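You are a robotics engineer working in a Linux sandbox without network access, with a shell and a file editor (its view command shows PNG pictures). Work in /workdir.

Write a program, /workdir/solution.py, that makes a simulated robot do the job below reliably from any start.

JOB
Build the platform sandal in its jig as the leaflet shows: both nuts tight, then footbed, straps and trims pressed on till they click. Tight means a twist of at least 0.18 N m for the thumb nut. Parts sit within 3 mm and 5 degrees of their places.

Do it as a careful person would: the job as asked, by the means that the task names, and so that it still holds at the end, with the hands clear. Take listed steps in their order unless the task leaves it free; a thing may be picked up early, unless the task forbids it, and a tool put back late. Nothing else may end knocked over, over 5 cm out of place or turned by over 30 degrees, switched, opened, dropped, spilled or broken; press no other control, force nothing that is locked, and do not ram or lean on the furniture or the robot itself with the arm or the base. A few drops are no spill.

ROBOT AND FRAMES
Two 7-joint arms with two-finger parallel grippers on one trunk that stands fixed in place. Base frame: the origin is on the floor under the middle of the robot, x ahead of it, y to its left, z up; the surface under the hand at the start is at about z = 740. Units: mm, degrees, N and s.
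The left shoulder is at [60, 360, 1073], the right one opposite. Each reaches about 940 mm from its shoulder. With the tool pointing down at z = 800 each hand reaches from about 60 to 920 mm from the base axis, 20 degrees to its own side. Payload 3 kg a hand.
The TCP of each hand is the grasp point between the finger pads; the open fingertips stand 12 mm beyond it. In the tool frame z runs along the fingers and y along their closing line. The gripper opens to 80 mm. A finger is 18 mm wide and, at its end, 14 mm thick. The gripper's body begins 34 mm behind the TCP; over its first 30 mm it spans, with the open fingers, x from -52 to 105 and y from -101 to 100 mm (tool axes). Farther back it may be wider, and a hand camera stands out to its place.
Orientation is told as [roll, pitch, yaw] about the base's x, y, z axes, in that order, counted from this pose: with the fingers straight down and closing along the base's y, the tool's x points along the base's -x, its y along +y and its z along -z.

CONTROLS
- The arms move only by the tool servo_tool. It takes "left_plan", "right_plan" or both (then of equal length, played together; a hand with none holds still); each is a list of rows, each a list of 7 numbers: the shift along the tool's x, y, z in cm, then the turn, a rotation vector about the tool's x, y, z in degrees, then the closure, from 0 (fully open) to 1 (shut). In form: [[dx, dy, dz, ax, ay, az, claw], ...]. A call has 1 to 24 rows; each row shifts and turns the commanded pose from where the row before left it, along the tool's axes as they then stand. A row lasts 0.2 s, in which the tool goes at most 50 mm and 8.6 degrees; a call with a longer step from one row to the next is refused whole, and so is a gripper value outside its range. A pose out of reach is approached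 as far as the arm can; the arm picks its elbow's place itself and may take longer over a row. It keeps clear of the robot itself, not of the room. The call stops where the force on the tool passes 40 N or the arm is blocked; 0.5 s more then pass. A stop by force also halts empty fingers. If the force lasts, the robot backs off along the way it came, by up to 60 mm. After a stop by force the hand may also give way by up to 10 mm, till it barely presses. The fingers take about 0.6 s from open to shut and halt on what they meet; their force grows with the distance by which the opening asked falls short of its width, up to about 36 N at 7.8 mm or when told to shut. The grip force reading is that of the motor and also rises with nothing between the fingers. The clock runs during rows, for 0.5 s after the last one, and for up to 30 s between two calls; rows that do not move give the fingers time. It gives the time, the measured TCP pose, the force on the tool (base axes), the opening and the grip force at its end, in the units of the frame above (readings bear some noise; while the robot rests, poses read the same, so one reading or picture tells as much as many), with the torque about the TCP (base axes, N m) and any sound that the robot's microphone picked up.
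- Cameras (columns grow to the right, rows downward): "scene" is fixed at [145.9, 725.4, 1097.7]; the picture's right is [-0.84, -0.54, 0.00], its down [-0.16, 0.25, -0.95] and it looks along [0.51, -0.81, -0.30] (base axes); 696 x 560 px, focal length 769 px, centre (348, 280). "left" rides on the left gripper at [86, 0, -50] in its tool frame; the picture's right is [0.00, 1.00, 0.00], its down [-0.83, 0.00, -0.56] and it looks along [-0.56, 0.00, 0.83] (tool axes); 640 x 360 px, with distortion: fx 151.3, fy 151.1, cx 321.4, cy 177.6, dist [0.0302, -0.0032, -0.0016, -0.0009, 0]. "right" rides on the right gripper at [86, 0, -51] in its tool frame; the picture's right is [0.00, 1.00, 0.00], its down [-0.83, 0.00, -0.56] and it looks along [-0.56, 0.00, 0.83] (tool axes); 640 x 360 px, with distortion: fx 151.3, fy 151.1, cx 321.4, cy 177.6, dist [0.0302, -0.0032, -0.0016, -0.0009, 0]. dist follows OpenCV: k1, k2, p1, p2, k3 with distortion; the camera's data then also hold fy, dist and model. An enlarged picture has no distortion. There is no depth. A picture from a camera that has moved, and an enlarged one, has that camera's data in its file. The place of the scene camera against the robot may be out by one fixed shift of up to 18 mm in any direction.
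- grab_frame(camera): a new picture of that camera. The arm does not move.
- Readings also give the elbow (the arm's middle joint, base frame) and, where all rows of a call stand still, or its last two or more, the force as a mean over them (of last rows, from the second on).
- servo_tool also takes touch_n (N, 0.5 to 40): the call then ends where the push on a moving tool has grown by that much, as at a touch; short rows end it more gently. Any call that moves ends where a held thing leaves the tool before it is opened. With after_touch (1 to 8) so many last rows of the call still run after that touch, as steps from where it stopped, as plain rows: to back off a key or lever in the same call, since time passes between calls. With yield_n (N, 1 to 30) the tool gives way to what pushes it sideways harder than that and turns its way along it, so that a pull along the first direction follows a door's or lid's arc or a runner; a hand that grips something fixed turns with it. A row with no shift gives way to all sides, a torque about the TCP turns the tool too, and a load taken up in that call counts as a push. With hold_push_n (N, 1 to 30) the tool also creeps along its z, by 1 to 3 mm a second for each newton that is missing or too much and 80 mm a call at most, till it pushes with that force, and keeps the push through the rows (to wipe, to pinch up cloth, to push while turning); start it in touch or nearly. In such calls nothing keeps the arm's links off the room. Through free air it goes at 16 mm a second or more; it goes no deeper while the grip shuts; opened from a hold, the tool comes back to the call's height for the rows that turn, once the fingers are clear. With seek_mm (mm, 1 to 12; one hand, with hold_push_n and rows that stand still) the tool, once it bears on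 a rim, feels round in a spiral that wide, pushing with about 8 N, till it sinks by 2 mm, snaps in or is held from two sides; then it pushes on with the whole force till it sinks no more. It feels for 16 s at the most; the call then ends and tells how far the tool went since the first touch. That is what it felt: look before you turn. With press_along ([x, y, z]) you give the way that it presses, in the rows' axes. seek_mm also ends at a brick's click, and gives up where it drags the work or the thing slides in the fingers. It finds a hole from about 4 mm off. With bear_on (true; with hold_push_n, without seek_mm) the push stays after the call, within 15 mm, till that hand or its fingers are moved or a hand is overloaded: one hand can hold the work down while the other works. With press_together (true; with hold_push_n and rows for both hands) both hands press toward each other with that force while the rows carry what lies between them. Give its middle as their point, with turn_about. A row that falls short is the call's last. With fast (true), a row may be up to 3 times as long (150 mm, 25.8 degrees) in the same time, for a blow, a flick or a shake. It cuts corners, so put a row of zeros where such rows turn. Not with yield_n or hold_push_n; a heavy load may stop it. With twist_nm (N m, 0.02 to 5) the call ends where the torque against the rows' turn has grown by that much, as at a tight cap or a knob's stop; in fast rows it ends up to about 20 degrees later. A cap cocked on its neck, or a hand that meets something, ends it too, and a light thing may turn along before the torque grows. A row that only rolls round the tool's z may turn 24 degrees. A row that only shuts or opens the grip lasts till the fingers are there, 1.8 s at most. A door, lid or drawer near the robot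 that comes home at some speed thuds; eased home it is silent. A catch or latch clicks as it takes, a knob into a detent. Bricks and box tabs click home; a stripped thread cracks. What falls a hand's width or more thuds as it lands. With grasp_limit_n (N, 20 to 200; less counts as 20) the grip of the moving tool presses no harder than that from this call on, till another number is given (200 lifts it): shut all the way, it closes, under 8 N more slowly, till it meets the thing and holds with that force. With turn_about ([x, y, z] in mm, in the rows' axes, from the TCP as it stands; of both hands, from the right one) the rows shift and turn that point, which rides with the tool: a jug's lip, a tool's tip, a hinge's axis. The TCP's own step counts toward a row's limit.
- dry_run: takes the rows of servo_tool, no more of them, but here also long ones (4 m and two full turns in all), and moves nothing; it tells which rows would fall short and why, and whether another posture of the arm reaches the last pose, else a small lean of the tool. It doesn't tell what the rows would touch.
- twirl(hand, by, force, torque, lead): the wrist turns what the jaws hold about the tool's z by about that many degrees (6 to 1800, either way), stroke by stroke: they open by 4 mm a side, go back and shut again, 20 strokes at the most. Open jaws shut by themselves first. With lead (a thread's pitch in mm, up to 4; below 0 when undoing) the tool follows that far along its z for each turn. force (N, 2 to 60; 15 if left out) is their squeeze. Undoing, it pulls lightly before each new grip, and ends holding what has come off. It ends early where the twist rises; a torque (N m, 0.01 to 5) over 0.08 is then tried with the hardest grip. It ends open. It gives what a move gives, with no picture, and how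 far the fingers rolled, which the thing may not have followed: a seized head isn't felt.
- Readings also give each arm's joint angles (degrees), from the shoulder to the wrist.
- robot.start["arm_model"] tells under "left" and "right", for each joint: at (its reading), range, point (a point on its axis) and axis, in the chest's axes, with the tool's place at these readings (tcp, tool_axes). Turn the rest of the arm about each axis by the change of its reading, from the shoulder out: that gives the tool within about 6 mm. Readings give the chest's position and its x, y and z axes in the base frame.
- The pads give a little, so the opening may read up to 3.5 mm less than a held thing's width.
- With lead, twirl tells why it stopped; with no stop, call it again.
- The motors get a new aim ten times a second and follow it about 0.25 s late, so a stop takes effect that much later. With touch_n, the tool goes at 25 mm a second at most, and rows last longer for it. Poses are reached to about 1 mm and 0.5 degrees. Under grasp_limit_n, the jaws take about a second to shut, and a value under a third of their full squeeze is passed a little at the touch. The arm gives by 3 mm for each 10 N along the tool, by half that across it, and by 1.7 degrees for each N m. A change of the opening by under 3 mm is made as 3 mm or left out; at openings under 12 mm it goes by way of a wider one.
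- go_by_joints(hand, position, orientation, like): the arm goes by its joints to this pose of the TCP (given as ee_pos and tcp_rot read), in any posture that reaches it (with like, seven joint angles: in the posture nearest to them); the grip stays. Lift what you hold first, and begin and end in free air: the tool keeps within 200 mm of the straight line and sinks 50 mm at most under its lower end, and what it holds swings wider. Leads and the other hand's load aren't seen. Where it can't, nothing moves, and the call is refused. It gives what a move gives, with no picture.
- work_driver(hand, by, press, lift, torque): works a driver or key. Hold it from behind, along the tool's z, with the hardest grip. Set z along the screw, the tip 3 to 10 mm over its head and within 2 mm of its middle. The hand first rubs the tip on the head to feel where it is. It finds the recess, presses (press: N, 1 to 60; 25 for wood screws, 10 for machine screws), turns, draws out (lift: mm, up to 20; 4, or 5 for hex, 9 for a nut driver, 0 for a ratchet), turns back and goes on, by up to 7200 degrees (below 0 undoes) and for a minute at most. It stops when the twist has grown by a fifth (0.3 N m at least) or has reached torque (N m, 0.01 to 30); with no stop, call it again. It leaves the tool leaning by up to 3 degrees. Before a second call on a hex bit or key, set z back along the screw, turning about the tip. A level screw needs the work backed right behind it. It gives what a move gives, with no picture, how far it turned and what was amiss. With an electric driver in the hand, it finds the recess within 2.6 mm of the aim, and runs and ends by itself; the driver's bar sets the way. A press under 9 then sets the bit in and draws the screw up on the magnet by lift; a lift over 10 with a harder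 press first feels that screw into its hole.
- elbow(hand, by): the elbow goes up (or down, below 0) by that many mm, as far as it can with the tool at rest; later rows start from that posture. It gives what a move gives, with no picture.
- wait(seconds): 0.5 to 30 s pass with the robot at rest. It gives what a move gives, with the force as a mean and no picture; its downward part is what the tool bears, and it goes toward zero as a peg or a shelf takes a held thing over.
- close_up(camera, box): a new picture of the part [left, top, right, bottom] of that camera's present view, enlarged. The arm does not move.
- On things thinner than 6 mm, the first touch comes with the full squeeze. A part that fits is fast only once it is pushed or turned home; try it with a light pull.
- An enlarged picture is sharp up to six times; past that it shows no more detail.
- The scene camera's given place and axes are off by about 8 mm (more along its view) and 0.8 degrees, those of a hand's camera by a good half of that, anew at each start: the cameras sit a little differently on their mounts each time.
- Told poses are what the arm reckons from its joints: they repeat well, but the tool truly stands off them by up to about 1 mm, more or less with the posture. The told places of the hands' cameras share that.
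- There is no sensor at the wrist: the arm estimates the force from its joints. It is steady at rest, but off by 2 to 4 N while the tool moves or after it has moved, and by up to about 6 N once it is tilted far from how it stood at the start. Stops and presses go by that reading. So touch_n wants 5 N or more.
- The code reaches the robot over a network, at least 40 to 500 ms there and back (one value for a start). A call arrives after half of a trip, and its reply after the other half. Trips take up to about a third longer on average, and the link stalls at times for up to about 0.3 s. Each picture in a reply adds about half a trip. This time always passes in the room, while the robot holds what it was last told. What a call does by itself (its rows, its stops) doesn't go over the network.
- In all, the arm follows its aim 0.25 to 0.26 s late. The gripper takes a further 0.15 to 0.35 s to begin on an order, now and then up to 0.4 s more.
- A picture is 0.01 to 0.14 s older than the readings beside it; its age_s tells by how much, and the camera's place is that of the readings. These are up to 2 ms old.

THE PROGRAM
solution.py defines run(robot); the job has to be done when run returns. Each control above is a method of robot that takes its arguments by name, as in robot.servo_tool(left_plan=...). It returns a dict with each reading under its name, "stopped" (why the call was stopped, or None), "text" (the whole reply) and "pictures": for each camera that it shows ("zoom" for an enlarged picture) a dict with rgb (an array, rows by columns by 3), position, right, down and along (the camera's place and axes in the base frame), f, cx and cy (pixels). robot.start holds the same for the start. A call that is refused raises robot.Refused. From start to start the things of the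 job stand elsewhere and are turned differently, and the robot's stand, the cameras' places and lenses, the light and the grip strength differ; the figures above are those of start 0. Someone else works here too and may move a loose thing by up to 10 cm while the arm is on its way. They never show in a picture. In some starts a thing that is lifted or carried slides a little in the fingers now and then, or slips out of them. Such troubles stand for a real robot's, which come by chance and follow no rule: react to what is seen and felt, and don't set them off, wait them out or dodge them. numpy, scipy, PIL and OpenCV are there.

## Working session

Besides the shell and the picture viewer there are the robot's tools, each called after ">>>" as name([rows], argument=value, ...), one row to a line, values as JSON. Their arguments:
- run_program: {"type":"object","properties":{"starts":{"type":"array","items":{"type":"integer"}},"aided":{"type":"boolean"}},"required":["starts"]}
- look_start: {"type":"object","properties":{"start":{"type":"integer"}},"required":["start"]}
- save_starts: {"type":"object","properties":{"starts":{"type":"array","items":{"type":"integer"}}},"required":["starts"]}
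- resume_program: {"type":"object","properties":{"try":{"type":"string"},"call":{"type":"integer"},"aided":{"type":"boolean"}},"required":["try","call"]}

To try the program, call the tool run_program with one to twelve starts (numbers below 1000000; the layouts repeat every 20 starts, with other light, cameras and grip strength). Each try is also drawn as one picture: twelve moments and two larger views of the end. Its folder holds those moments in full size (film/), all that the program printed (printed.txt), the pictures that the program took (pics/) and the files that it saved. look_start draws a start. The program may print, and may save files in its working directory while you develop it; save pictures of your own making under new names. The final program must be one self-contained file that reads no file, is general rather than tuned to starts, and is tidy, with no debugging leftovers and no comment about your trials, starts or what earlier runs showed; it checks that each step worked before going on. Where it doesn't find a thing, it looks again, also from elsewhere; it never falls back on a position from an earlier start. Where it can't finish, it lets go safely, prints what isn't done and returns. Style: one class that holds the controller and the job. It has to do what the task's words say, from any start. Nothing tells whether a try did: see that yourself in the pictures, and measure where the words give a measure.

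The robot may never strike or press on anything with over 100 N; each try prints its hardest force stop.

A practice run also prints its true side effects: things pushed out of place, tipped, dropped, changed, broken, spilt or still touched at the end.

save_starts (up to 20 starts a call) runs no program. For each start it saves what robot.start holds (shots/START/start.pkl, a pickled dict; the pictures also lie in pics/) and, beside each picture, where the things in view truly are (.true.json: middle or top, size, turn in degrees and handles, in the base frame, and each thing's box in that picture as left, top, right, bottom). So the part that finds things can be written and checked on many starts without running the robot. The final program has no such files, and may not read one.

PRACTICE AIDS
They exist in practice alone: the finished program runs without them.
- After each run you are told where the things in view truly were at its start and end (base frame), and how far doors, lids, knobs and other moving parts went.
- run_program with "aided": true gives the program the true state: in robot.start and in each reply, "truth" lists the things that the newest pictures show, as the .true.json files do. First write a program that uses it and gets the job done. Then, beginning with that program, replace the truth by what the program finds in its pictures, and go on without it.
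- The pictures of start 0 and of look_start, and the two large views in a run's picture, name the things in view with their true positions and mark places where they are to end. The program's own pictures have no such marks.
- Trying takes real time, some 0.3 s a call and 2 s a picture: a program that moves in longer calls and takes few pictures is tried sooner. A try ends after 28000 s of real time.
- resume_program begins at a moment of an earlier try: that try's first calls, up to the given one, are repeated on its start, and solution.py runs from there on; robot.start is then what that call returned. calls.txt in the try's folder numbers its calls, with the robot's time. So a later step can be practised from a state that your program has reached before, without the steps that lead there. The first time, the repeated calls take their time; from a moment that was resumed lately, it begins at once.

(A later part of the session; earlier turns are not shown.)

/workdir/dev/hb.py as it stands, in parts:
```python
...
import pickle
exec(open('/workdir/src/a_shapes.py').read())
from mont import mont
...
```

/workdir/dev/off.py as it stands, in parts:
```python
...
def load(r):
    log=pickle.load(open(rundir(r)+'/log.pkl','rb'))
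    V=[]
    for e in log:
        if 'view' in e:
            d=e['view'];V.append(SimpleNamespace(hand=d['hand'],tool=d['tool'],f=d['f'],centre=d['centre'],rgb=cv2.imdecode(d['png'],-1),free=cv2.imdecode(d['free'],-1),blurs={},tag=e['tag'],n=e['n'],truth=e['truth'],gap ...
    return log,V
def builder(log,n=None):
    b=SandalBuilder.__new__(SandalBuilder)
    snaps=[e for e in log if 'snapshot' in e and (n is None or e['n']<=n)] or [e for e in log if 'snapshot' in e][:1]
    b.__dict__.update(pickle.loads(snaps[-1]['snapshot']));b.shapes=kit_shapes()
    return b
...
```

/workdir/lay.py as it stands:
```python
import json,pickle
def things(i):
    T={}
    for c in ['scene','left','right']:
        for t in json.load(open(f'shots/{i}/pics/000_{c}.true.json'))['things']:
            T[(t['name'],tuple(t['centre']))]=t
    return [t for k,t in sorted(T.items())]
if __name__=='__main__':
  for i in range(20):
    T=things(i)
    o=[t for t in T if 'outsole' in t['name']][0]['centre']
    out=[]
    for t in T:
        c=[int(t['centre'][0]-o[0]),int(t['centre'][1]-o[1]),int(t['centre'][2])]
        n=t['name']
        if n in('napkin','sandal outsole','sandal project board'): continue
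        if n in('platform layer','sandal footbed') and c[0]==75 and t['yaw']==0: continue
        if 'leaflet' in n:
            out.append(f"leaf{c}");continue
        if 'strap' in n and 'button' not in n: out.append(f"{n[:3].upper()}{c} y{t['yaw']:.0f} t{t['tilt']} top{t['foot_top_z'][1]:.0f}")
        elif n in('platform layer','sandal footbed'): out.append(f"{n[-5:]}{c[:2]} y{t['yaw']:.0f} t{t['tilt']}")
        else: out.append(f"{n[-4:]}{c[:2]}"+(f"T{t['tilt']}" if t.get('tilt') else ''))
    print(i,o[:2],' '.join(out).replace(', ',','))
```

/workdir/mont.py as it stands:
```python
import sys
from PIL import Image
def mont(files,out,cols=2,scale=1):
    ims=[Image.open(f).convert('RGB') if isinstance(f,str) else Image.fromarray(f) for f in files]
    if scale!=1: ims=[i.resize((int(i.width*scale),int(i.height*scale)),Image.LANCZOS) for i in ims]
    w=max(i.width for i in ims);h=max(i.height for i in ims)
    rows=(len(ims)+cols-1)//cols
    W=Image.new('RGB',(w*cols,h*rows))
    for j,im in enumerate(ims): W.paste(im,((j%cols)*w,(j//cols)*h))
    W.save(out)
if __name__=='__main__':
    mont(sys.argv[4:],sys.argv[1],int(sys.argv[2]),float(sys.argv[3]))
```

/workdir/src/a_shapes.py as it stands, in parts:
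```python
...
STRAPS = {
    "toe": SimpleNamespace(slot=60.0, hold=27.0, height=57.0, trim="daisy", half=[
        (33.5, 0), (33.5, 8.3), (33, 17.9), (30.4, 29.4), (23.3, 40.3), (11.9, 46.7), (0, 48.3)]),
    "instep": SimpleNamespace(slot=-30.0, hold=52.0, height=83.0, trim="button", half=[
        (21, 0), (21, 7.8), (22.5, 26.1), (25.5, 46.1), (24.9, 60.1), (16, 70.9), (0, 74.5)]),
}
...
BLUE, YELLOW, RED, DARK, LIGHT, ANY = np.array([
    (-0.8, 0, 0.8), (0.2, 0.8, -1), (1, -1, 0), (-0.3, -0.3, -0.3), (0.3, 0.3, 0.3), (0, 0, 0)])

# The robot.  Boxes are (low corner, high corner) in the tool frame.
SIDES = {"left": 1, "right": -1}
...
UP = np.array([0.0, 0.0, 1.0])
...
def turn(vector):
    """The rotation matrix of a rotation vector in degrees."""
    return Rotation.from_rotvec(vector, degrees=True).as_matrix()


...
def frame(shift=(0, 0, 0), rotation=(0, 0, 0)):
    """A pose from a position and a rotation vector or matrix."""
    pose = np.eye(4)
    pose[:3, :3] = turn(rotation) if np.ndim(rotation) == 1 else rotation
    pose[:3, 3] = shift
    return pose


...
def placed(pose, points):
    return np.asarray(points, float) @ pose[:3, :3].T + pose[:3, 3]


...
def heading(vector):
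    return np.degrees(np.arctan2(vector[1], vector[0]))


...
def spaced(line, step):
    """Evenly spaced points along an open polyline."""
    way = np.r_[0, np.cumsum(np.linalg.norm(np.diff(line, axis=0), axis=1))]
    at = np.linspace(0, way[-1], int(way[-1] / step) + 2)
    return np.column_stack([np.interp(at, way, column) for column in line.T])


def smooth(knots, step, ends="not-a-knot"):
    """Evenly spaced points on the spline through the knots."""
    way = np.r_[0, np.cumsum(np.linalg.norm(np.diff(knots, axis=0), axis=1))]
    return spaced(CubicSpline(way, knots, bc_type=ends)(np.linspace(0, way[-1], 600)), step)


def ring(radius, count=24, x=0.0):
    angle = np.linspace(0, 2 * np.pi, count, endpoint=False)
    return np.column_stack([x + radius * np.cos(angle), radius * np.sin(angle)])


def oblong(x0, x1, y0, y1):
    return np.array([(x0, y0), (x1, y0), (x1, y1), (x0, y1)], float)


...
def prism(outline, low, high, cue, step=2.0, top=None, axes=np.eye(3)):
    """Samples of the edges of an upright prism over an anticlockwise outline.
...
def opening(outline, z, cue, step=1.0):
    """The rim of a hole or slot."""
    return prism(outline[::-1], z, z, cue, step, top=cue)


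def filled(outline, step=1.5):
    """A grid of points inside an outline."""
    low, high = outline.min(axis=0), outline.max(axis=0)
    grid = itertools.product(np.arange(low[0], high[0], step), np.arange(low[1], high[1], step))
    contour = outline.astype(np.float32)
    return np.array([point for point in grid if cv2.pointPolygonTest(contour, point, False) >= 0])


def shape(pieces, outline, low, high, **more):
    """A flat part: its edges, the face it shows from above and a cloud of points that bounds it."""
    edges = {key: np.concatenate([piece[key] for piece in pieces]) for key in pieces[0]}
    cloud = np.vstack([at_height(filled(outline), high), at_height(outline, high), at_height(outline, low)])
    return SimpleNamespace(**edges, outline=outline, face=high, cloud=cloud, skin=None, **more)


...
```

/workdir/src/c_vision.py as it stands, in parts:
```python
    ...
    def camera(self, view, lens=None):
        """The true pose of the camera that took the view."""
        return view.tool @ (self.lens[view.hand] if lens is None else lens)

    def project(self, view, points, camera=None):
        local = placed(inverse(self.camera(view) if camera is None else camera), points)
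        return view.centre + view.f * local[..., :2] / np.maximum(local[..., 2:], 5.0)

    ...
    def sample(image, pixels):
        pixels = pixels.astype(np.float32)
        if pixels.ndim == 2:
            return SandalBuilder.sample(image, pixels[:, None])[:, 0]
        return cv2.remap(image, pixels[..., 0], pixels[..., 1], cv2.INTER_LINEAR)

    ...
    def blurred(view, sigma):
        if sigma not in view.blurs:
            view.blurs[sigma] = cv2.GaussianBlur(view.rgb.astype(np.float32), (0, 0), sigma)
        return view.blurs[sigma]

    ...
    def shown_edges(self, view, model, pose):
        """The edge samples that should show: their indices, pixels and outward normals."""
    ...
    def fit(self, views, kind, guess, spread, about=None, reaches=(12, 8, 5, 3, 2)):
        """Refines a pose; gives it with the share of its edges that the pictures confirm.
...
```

View /workdir/pics/a.png

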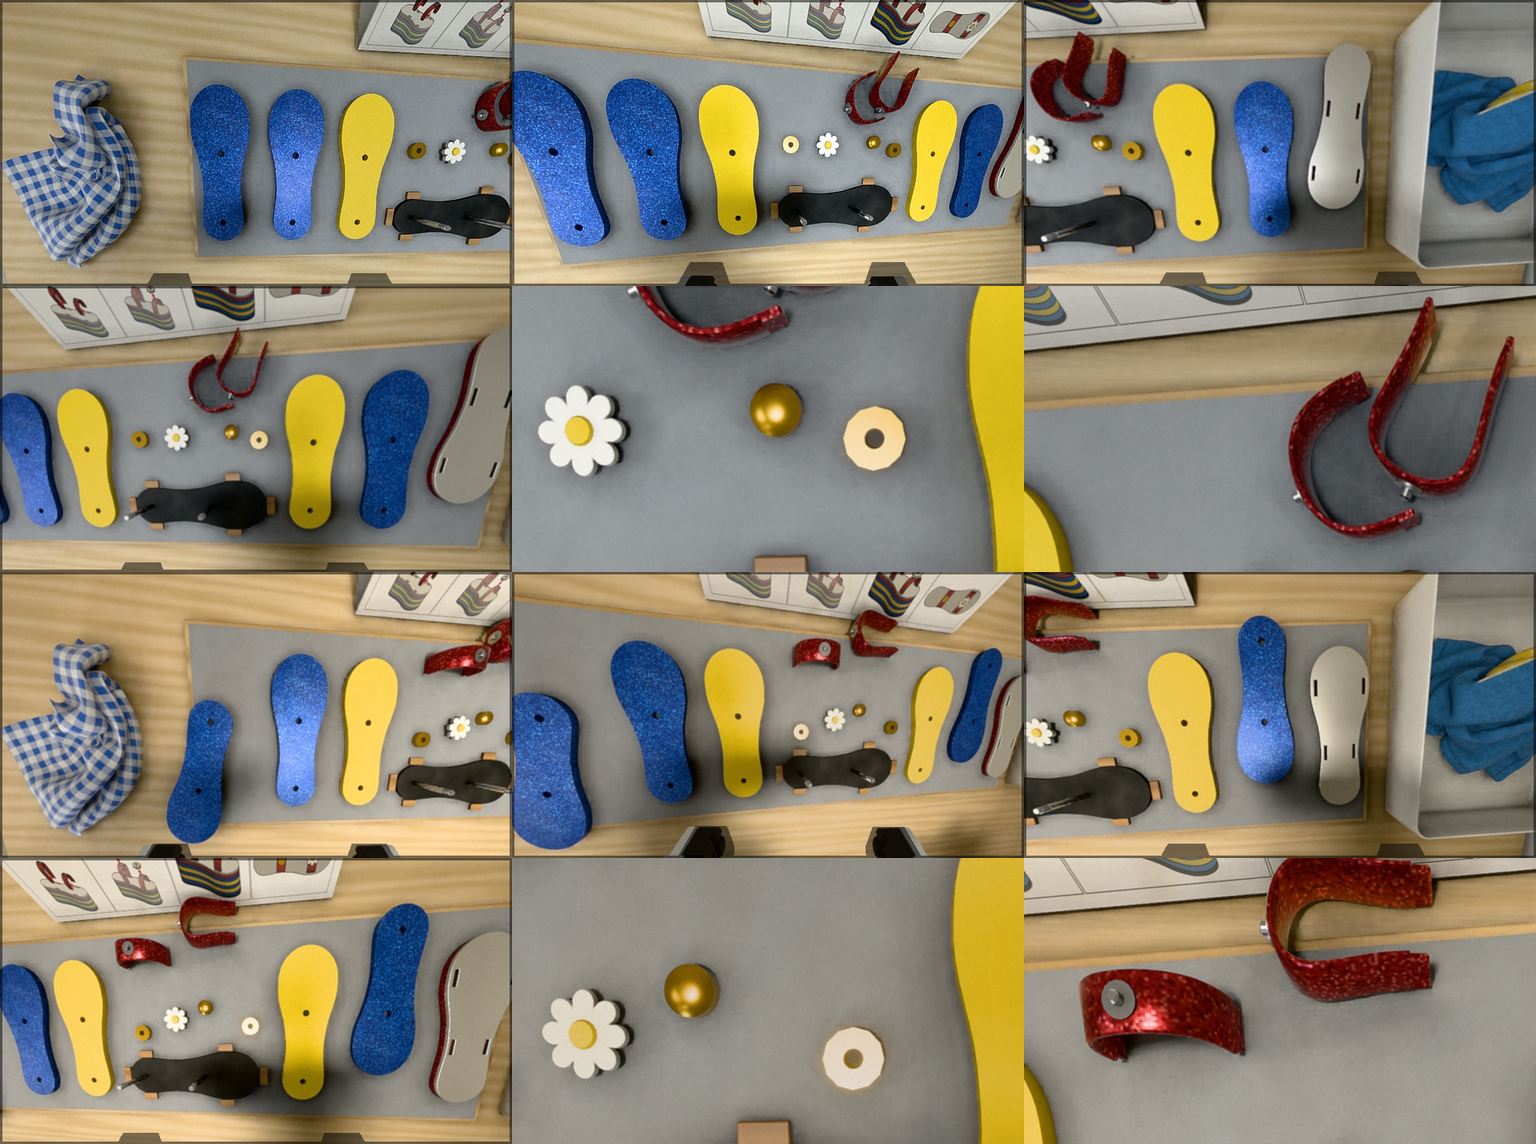

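```bash
cd /workdir && cat > src/d_scan.py <<'E'

    # ---- Finding parts ----

    def overhead(self, views, area, height):
        """The views as from above on a level over the area: log colours, not a number where unseen."""
        points = placed(area.pose, np.dstack([area.grid, np.full(area.grid.shape[:2], height)]))
        pictures = []
        for view in views:
            pixels = self.project(view, points)
            colours = np.log(self.sample(self.blurred(view, 0.8), pixels) + 12)
            pictures.append(np.where(self.sample(view.free, pixels)[..., None] > 0, colours - view.grey, np.nan))
        return np.ma.masked_invalid(pictures)

    @staticmethod
    def scan(maps, area, marks, layers, yaws):
        """Slides and turns a template over the maps; gives the best score and its yaw at each spot."""
        pad = int(np.linalg.norm(marks, axis=1).max() / area.cell) + 2
        rows, columns = maps.shape[1:]
        maps = np.pad(maps.astype(np.float32), ((0, 0), (pad, pad), (pad, pad)))
        best, best_yaw = np.zeros((2, rows, columns))
        for yaw in yaws:
            score = np.zeros((rows, columns), np.float32)
            offsets = np.round(marks @ turn([0, 0, yaw])[:2, :2].T / area.cell).astype(int) + pad
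            for layer, (i, j) in zip(layers(yaw), offsets):
                score += maps[layer, i:i + rows, j:j + columns]
            best_yaw[score > best] = yaw
            best = np.maximum(best, score)
        return best / len(marks), best_yaw

    @staticmethod
    def peaks(score, yaws, area, rest, count):
        tops = np.argwhere((score == ndimage.maximum_filter(score, int(20 / area.cell))) & (score > 0))
        tops = sorted(map(tuple, tops), key=lambda top: -score[top])[:count]
        return [(score[top], area.pose @ frame([*area.grid[top], 0], [0, 0, yaws[top]]) @ rest) for top in tops]

    def flat_guesses(self, views, kind, area, count):
        """Likely poses of a flat part, by the edges along its outline and the colour in its middle."""
        model = self.shapes[kind]
        pictures = self.overhead(views, area, model.face)
        slopes = [(np.roll(pictures, -1, axis) - np.roll(pictures, 1, axis)) for axis in (1, 2)]
        along = [np.sqrt(((np.cos(a) * slopes[0] + np.sin(a) * slopes[1]) ** 2).sum(axis=-1))
                 for a in np.radians(np.arange(0, 180, 22.5))]
        maps = []
        for k in range(8):
            edge = np.maximum(along[k] - along[k - 4], 0)
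            edge = (edge / (edge + 0.15)).mean(axis=0).filled(0)
            maps.append((edge + ndimage.maximum_filter(edge, 3)) / 2)
        size = np.abs(model.outline).max()
        line = spaced(np.vstack([model.outline, model.outline[:1]]), max(size / 16, 2))
        marks, directions = (line[1:] + line[:-1]) / 2, heading(np.diff(line, axis=0).T) + 90
        yaws = np.arange(0, model.period, min(15, 150 * area.cell / size))
        score, yaws = self.scan(np.array(maps), area, marks, lambda yaw: np.round((directions + yaw) / 22.5).astype(int) % 8, yaws)
        colour = ndimage.gaussian_filter(np.ma.median(pictures, axis=0).filled(0), np.array([1, 1, 0]) * size / 6 / area.cell)
        for cue, low, high in COLOURS[kind]:
            score *= np.clip((colour @ cue - low) / (high - low), 0, 1)
        return self.peaks(score, yaws, area, np.eye(4), count)

    def strap_guesses(self, views, kind, area, count):
        """Likely poses of a strap, by what is red in all views at each of several heights."""
        model, step = self.shapes[kind], 8.0
        red = np.array([np.clip(((self.overhead(views, area, z) @ RED).min(axis=0).filled(0) - 0.35) / 0.3, 0, 1)
                        for z in np.arange(step / 2, 90, step)])
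        maps = np.concatenate([red, 1 - red])
        line, normal = model.line[::3], model.normal[::3]
        band = np.vstack([line + (w, 0, 0) for w in (-8, 0, 8)])
        beside = np.vstack([line + 9 * normal, line - 9 * normal, line[[0, -1]] - 15 * UP])
        guesses = []
        for tilt, period in STRAP_RESTS:
            rest = frame(rotation=tilt)
            cloud = placed(rest, model.cloud)
            rest = frame(-np.r_[cloud[:, :2].mean(axis=0), cloud[:, 2].min()]) @ rest
            marks = placed(rest, np.vstack([band, beside]))
            layers = np.clip(marks[:, 2] // step, 0, len(red) - 1).astype(int)
            layers[len(band):] += len(red)
            score, yaws = self.scan(maps, area, marks[:, :2], lambda yaw: layers, np.arange(0, period, 8))
            guesses += self.peaks(score, yaws, area, rest, count)
        return sorted(guesses, key=lambda guess: -guess[0])[:count]
E
python - <<'E'
s=open('/workdir/src/a_shapes.py').read()
s=s.replace('''# The robot.''','''# What a part's middle looks like: for each cue, the values at which that is ruled out and sure.
COLOURS = dict(outsole=[(DARK, 0.3, 0.6)], blue=[(BLUE, 0.2, 0.5)], yellow=[(YELLOW, 0.3, 0.6)],
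               footbed=[(BLUE, 0.3, 0.1), (YELLOW, 0.6, 0.35), (DARK, 0.9, 0.6)],
               nut=[(YELLOW, 0.1, 0.4)], button=[(YELLOW, 0.1, 0.4)], daisy=[(YELLOW, 0.1, 0.4)])
# How a strap can rest (a rotation vector), and after what turn it then looks the same again.
STRAP_RESTS = (((0, 90, 0), 360), ((0, 0, 0), 180), ((95, 0, 0), 360), ((135, 0, 0), 360))

# The robot.''')
s=s.replace('''def oblong(''','''def region(pose, x, y, cell):
    """A grid of spots in the ranges x and y of a pose's ground plane."""
    grid = np.dstack(np.meshgrid(np.arange(*x, cell), np.arange(*y, cell), indexing="ij"))
    return SimpleNamespace(pose=pose, grid=grid, cell=cell)


def oblong(''')
open('/workdir/src/a_shapes.py','w').write(s)
E
cat > dev/t2.py <<'E'
from off import *
from lay import things
NAMES=dict(blue='layer',yellow='layer',footbed='footbed',nut='nut',daisy='daisy',button='button',toe='toe',instep='instep')
for r in sys.argv[1:]:
    log,V=load(r);b=builder(log);T=things(int(r.split('start')[1]))
    S=[v for v in V if v.tag=='survey'];J=b.jig['right']
    for v in S:
        v.grey=np.zeros(3)
        p=b.overhead([v],region(J,(-440,440),(-65,215),5),0)[0]
        c=p.reshape(-1,3);c=c[~c.mask.any(1)].data
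        d=np.ptp(c,axis=1);v.grey=np.median(c[d<np.percentile(d,35)],axis=0)
    print(r,[np.round(v.grey,2).tolist() for v in S[::2]])
    for kind,n in dict(blue=3,yellow=2,footbed=1,nut=2,daisy=1,button=1,toe=1,instep=1).items():
        t=time.time()
        area=region(J,(-560,560),(-150,290),1.25 if kind in('nut','daisy','button') else 2.5)
        G=(b.strap_guesses if kind in STRAPS else b.flat_guesses)(S,kind,area,n+2)
        t=time.time()-t;out=[]
        for sc,g in G:
            p,q=b.fit(S,kind,g,(4,4,4,10,10,8) if kind in STRAPS else (4,4,1,1,1,5),reaches=(8,5,3,2) if kind in STRAPS else (5,3,2))
            c=placed(p,b.shapes[kind].cloud);c=(c.min(0)+c.max(0))/2
            e=min(np.linalg.norm(c[:2]-x['centre'][:2]) for x in T if NAMES[kind] in x['name'])
            out.append(f'{sc:.2f} q{q:.2f} e{e:.0f}')
        print(f'  {kind:8}{t:.1f}s',' | '.join(out))
E
cd dev && python t2.py 013_start2 013_start9 2>&1 | tail -30
```

```text
Traceback (most recent call last):
  File "/workdir/dev/t2.py", line 5, in <module>
    log,V=load(r);b=builder(log);T=things(int(r.split('start')[1]))
                                   ~~~~~~^^^^^^^^^^^^^^^^^^^^^^^^^^
  File "/workdir/lay.py", line 5, in things
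    for t in json.load(open(f'shots/{i}/pics/000_{c}.true.json'))['things']:
                       ~~~~^^^^^^^^^^^^^^^^^^^^^^^^^^^^^^^^^^^^^
FileNotFoundError: [Errno 2] No such file or directory: 'shots/2/pics/000_scene.true.json'
```

```bash
cd /workdir && sed -i "s#open(f'shots/#open(f'/workdir/shots/#" lay.py && cd dev && python t2.py 013_start2 013_start9 2>&1 | tail -30
```

```text
013_start2 [[4.94, 4.98, 5.0], [4.98, 5.0, 5.02]]
  blue    0.4s 0.84 q0.80 e2 | 0.83 q0.75 e1 | 0.80 q0.72 e2 | 0.53 q0.38 e35 | 0.47 q0.47 e61
  yellow  0.4s 0.84 q0.67 e1 | 0.83 q0.76 e1 | 0.48 q0.30 e33 | 0.47 q0.31 e32
  footbed 0.3s 0.78 q0.69 e5 | 0.52 q0.29 e115 | 0.50 q0.33 e28
  nut     1.1s 0.72 q0.80 e1 | 0.72 q0.70 e1 | 0.63 q0.42 e44 | 0.44 q0.41 e138
  daisy   1.1s 0.59 q0.64 e0 | 0.42 q0.40 e513 | 0.39 q0.42 e498
  button  1.0s 0.71 q0.66 e0 | 0.66 q0.57 e148 | 0.66 q0.54 e42
Traceback (most recent call last):
  File "/workdir/dev/t2.py", line 16, in <module>
    G=(b.strap_guesses if kind in STRAPS else b.flat_guesses)(S,kind,area,n+2)
  File "<string>", line 596, in strap_guesses
ValueError: could not broadcast where mask from shape (4,448,176,3) into shape (4,448,176)
```

```bash
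cd /workdir && python - <<'E'
s=open('/workdir/src/d_scan.py').read()
s=s.replace("        return np.ma.masked_invalid(pictures)\n","        return np.array(pictures, np.float32)\n")
s=s.replace("edge = (edge / (edge + 0.15)).mean(axis=0).filled(0)","edge = np.nansum(edge / (edge + 0.15), axis=0) / np.maximum(np.isfinite(edge).sum(axis=0), 1)")
s=s.replace("""        colour = ndimage.gaussian_filter(np.ma.median(pictures, axis=0).filled(0), np.array([1, 1, 0]) * size / 6 / area.cell)
""","""        colour = np.ma.median(np.ma.masked_invalid(pictures), axis=0).filled(0)
        colour = cv2.GaussianBlur(colour, (0, 0), size / 6 / area.cell)
""")
s=s.replace("""        score, yaws = self.scan(np.array(maps), area, marks, lambda yaw: np.round((directions + yaw) / 22.5).astype(int) % 8, yaws)
""","""        score, yaws = self.scan(np.array(maps), area, marks,
                                lambda yaw: np.round((directions + yaw) / 22.5).astype(int) % 8, yaws)
""")
s=s.replace("""        red = np.array([np.clip(((self.overhead(views, area, z) @ RED).min(axis=0).filled(0) - 0.35) / 0.3, 0, 1)
                        for z in np.arange(step / 2, 90, step)])
""","""        red = np.array([np.fmin.reduce(self.overhead(views, area, z) @ RED) for z in np.arange(4, 90, step)])
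        red = np.clip((np.nan_to_num(red) - 0.35) / 0.3, 0, 1)
""")
open('/workdir/src/d_scan.py','w').write(s)
E
cd dev && sed -i 's/c=c\[~c.mask.any(1)\].data/c=c[np.isfinite(c[:,0])]/' t2.py && python t2.py 012_start0 013_start2 013_start5 013_start9 013_start15 013_start19 2>&1 | tail -60
```

```text
012_start0 [[5.090000152587891, 5.059999942779541, 4.960000038146973], [5.340000152587891, 5.28000020980835, 5.179999828338623]]
  blue    0.3s 0.85 q0.80 e1 | 0.83 q0.79 e2 | 0.81 q0.77 e1 | 0.52 q0.40 e29 | 0.51 q0.37 e35
  yellow  0.3s 0.81 q0.85 e0 | 0.79 q0.83 e1 | 0.41 q0.49 e61 | 0.38 q0.48 e60
  footbed 0.3s 0.83 q0.65 e3 | 0.49 q0.31 e107 | 0.48 q0.27 e109
  nut     0.6s 0.73 q0.82 e2 | 0.72 q0.86 e0 | 0.65 q0.45 e48 | 0.47 q0.39 e101
  daisy   0.5s 0.60 q0.71 e1 | 0.41 q0.40 e513 | 0.37 q0.40 e183
  button  0.5s 0.71 q0.80 e1 | 0.67 q0.57 e170 | 0.66 q0.51 e46
  toe     0.6s 0.80 q0.69 e4 | 0.67 q0.35 e84 | 0.66 q0.35 e85
  instep  0.6s 0.81 q0.70 e5 | 0.60 q0.39 e80 | 0.57 q0.30 e63
013_start2 [[4.940000057220459, 4.980000019073486, 5.0], [4.980000019073486, 5.0, 5.019999980926514]]
  blue    0.2s 0.84 q0.80 e2 | 0.83 q0.75 e1 | 0.80 q0.72 e2 | 0.53 q0.38 e35 | 0.47 q0.47 e61
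  yellow  0.2s 0.84 q0.67 e1 | 0.83 q0.76 e1 | 0.48 q0.30 e33 | 0.47 q0.31 e32
  footbed 0.3s 0.78 q0.69 e5 | 0.52 q0.29 e115 | 0.50 q0.33 e28
  nut     0.6s 0.72 q0.80 e1 | 0.72 q0.70 e1 | 0.63 q0.42 e44 | 0.44 q0.41 e138
  daisy   0.6s 0.59 q0.64 e0 | 0.42 q0.40 e513 | 0.39 q0.42 e498
  button  0.5s 0.71 q0.66 e0 | 0.66 q0.57 e148 | 0.66 q0.54 e42
  toe     0.6s 0.81 q0.55 e11 | 0.67 q0.40 e53 | 0.65 q0.41 e57
  instep  0.7s 0.84 q0.62 e7 | 0.59 q0.35 e48 | 0.59 q0.36 e48
013_start5 [[5.03000020980835, 5.010000228881836, 4.940000057220459], [4.980000019073486, 4.949999809265137, 4.860000133514404]]
  blue    0.2s 0.87 q0.90 e1 | 0.85 q0.80 e1 | 0.84 q0.84 e1 | 0.53 q0.41 e30 | 0.53 q0.37 e31
  yellow  0.2s 0.85 q0.75 e1 | 0.85 q0.88 e1 | 0.49 q0.31 e36 | 0.49 q0.29 e30
  footbed 0.2s 0.80 q0.73 e1 | 0.56 q0.28 e902 | 0.54 q0.28 e907
  nut     0.6s 0.75 q0.90 e1 | 0.73 q0.84 e1 | 0.66 q0.44 e51 | 0.45 q0.49 e172
  daisy   0.5s 0.65 q0.75 e1 | 0.45 q0.41 e184 | 0.43 q0.38 e513
  button  0.5s 0.73 q0.89 e1 | 0.69 q0.53 e129 | 0.68 q0.56 e50
  toe     0.6s 0.86 q0.78 e12 | 0.64 q0.32 e130 | 0.64 q0.37 e123
  instep  0.7s 0.84 q0.66 e5 | 0.61 q0.29 e114 | 0.55 q0.38 e48
013_start9 [[5.170000076293945, 5.139999866485596, 5.079999923706055], [5.119999885559082, 5.099999904632568, 5.050000190734863]]
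  blue    0.3s 0.85 q0.68 e5 | 0.81 q0.66 e1 | 0.81 q0.80 e2 | 0.55 q0.35 e24 | 0.52 q0.36 e26
  yellow  0.3s 0.80 q0.76 e1 | 0.80 q0.79 e0 | 0.42 q0.29 e55 | 0.38 q0.42 e60
  footbed 0.3s 0.76 q0.73 e0 | 0.53 q0.31 e903 | 0.51 q0.29 e908
  nut     0.6s 0.70 q0.82 e1 | 0.69 q0.80 e1 | 0.59 q0.40 e76 | 0.58 q0.37 e120
  daisy   0.5s 0.49 q0.65 e1 | 0.43 q0.41 e112 | 0.42 q0.45 e107
  button  0.5s 0.71 q0.76 e1 | 0.64 q0.59 e75 | 0.64 q0.60 e115
  toe     0.6s 0.67 q0.44 e103 | 0.66 q0.41 e105 | 0.65 q0.64 e0
  instep  0.7s 0.74 q0.50 e4 | 0.62 q0.38 e13 | 0.61 q0.28 e47
013_start15 [[5.139999866485596, 5.099999904632568, 5.039999961853027], [4.960000038146973, 4.949999809265137, 4.909999847412109]]
  blue    0.2s 0.84 q0.69 e2 | 0.78 q0.62 e2 | 0.67 q0.54 e0 | 0.48 q0.34 e20 | 0.47 q0.40 e30
  yellow  0.2s 0.80 q0.63 e2 | 0.74 q0.49 e2 | 0.45 q0.24 e29 | 0.44 q0.25 e31
  footbed 0.2s 0.74 q0.52 e0 | 0.52 q0.28 e455 | 0.51 q0.29 e425
  nut     0.6s 0.60 q0.58 e2 | 0.58 q0.57 e1 | 0.49 q0.41 e204 | 0.47 q0.42 e77
  daisy   0.5s 0.38 q0.36 e530 | 0.37 q0.51 e1 | 0.36 q0.39 e513
  button  0.5s 0.58 q0.50 e350 | 0.55 q0.49 e207 | 0.52 q0.41 e5
  toe     0.6s 0.64 q0.51 e8 | 0.63 q0.34 e124 | 0.61 q0.38 e14
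  instep  0.6s 0.66 q0.47 e5 | 0.60 q0.28 e108 | 0.51 q0.35 e111
013_start19 [[5.0, 4.980000019073486, 4.940000057220459], [4.980000019073486, 4.949999809265137, 4.909999847412109]]
  blue    0.3s 0.85 q0.84 e1 | 0.82 q0.63 e0 | 0.75 q0.64 e1 | 0.52 q0.35 e34 | 0.50 q0.34 e35
  yellow  0.2s 0.85 q0.68 e1 | 0.81 q0.68 e1 | 0.50 q0.32 e36 | 0.48 q0.28 e32
  footbed 0.2s 0.84 q0.69 e2 | 0.59 q0.29 e78 | 0.58 q0.31 e94
  nut     0.6s 0.69 q0.71 e1 | 0.69 q0.64 e1 | 0.56 q0.42 e62 | 0.45 q0.40 e156
  daisy   0.6s 0.51 q0.57 e1 | 0.40 q0.40 e499 | 0.40 q0.37 e507
  button  0.5s 0.65 q0.55 e1 | 0.62 q0.59 e138 | 0.62 q0.51 e61
  toe     0.6s 0.76 q0.57 e8 | 0.75 q0.40 e14 | 0.67 q0.39 e58
  instep  0.6s 0.77 q0.57 e8 | 0.64 q0.34 e83 | 0.58 q0.35 e66
```

```bash
cd /workdir && cat > dev/t3.py <<'E'
from off import *
ims=[]
for r in('012_start0','013_start2','013_start15','013_start9'):
    log,V=load(r);b=builder(log);J=b.jig['right']
    S=[v for v in V if v.tag=='survey']
    for v in S:v.grey=np.zeros(3)
    A=region(J,(-330,330),(190,330),.8)
    p=np.nan_to_num(np.exp(b.overhead([S[3]],A,-10)[0])-12).clip(0,255).astype(np.uint8).transpose(1,0,2)[::-1].copy()
    for y in(225,250,275): p[int((330-y)/.8),::3]=[0,255,0]
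    for x in(-210,210): p[::3,int((330+x)/.8)]=[0,255,0]
    ims.append(p)
mont(ims,'/workdir/pics/a.png',2)
# oblique crops of small parts
log,V=load('013_start5');b=builder(log)
ims=[]
for s in pickle.load(open('/workdir/runs/004_start0/shots.pkl','rb')): print(s['tag'],end=' ')
for d in ('007_start10','008_start10'):
  print();print([s['tag'] for s in pickle.load(open(f'/workdir/runs/{d}/shots.pkl','rb'))])
E
cd dev && python t3.py
```

```text
layer layer layer layer foot foot foot foot jig jig instep toe nut daisy button instep toe fingers fingers 
['cal', 'tray', 'nut', 'nut', 'nut', 'nut', 'nut', 'nut', 'nut', 'nut', 'nut', 'nut', 'nut', 'nut']

['', '', 'scene', '', '', '', '', '', 'scene', '', '', 'scene']
```

View /workdir/pics/a.png

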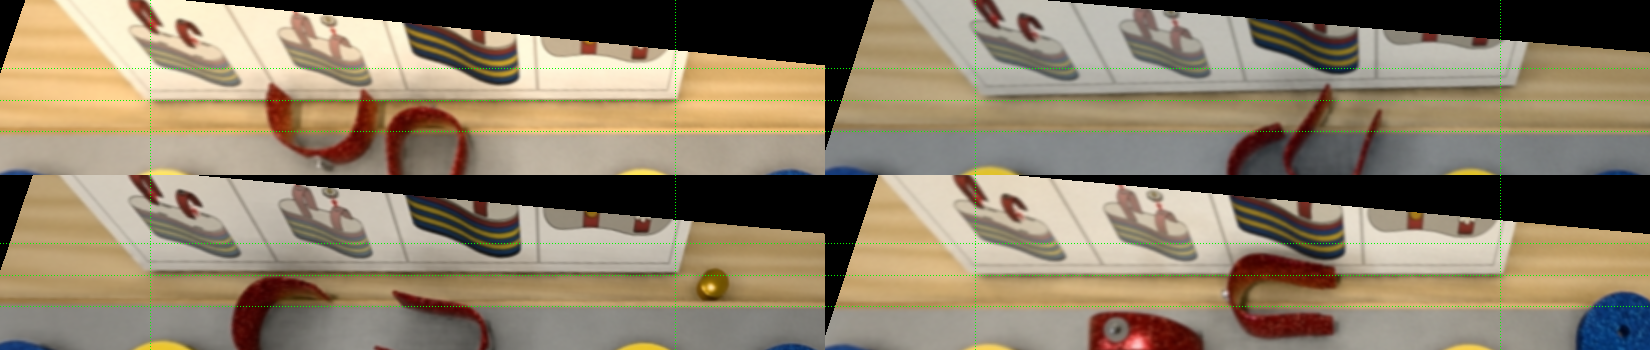

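```bash
cd /workdir && python - <<'E'
import pickle,cv2
from mont import mont
S=pickle.load(open('runs/004_start0/shots.pkl','rb'))
ims=[s['rgb'][:,140:500] for s in S if s['tag'] in('nut','daisy','button')]
S=pickle.load(open('runs/007_start10/shots.pkl','rb'));ims+=[S[3]['rgb'][:,140:500]]
S=pickle.load(open('runs/008_start10/shots.pkl','rb'))
ims+=[cv2.resize(S[i]['rgb'],(640,358))[:,140:500] if S[i]['tag'] else S[i]['rgb'][:,140:500] for i in (9,10,11,5)]
mont(ims,'pics/a.png',4)
E
```

```text
(no output)
```

View /workdir/pics/a.png

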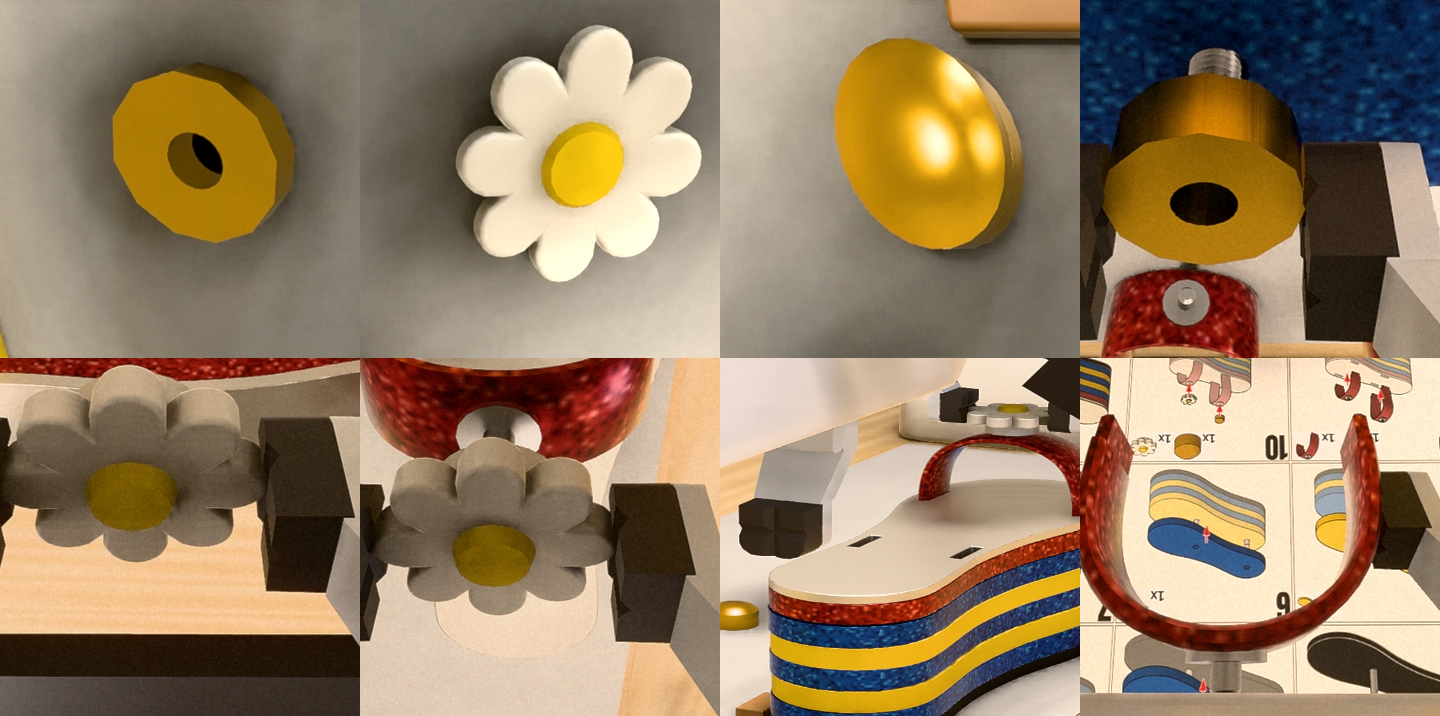

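```bash
cd /workdir && cat > dev/t4.py <<'E'
from off import *
from lay import things
from scipy.optimize import minimize
def daisy(p):
    lo,hi,top,rc,tip,w,n=p
    petal=smooth(np.array([(n,-n*.4142),(tip-3.3,-w),(tip-.7,-w/2),(tip,0),(tip-.7,w/2),(tip-3.3,w),(n,n*.4142)]),1.5)[:-1]
    petals=np.vstack([petal@turn([0,0,a])[:2,:2].T for a in range(0,360,45)])
    return shape([prism(petals,lo,hi,ANY,1.5,top=ANY),prism(ring(rc),hi,top,YELLOW,1.5)],petals,0,hi,period=45)
def button(p):
    r,hi,lo=p;return shape([prism(ring(r),lo,hi,YELLOW,1.4)],ring(r),0,hi,period=15)
def nut(p):
    r,hi,h=p;return shape([prism(ring(r,12),0,hi,YELLOW,1,top=ANY),opening(ring(h),hi,LIGHT)],ring(r,12),0,hi,period=30)
sets={k:[] for k in('daisy','button','nut')}
for r in('012_start0','013_start5','013_start9','013_start2'):
    log,V=load(r);b=builder(log)
    for h in SIDES:
        J=b.jig[h];W=[v for v in V if v.hand==h and v.tag in('cal','detail')]
        for k in sets:
            for t in things(int(r.split('start')[1])):
                if k in t['name']:
                    g=frame([*t['centre'][:2],J[2,3]],[0,0,t['yaw']])
                    U=[v for v in W if len(b.shown_edges(v,b.shapes[k],g)[0])>60 and v.f/np.linalg.norm(b.camera(v)[:3,3]-g[:3,3])>1.5]
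                    if len(U)>=2:
                        p,q=b.fit(U,k,g,(3,3,.01,.01,.01,10),reaches=(8,5,3,2));sets[k].append((b,U,p))
for k,f,p0 in(('daisy',daisy,[8,13,15,6,18.7,4.4,11.6]),('button',button,[11,10,0]),('nut',nut,[13,10,4.3])):
    p=np.array(p0,float)
    def Q(p):
        m=f(p);o=[]
        for b,U,g in sets[k][:8]:
            b.shapes[k]=m;o.append(b.fit(U,k,g,(3,3,.01,.01,.01,10),reaches=(3,2))[1])
        return np.mean(o)
    best=Q(p);q0=best
    for st in(1,.5,.25,.12):
        for i in range(len(p)):
            for d in(st,-st):
                while True:
                    c=p.copy();c[i]+=d;q=Q(c)
                    if q>best+.001:p,best=c,q
                    else:break
    print(k,len(sets[k]),[len(s[1]) for s in sets[k]],np.round(p,2).tolist(),round(q0,3),round(best,3))
E
cd dev && time python t4.py
```

```text
daisy 8 [4, 2, 3, 2, 5, 2, 4, 2] [7.86, 12.76, 15.0, 6.0, 18.95, 4.4, 12.85] 0.599 0.643
button 4 [5, 2, 2, 2] [11.0, 10.5, 1.0] 0.637 0.695
nut 8 [3, 2, 3, 4, 4, 4, 3, 4] [12.88, 10.5, 4.18] 0.696 0.712
real	0m9.138s
user	0m8.898s
sys	0m0.341s
```

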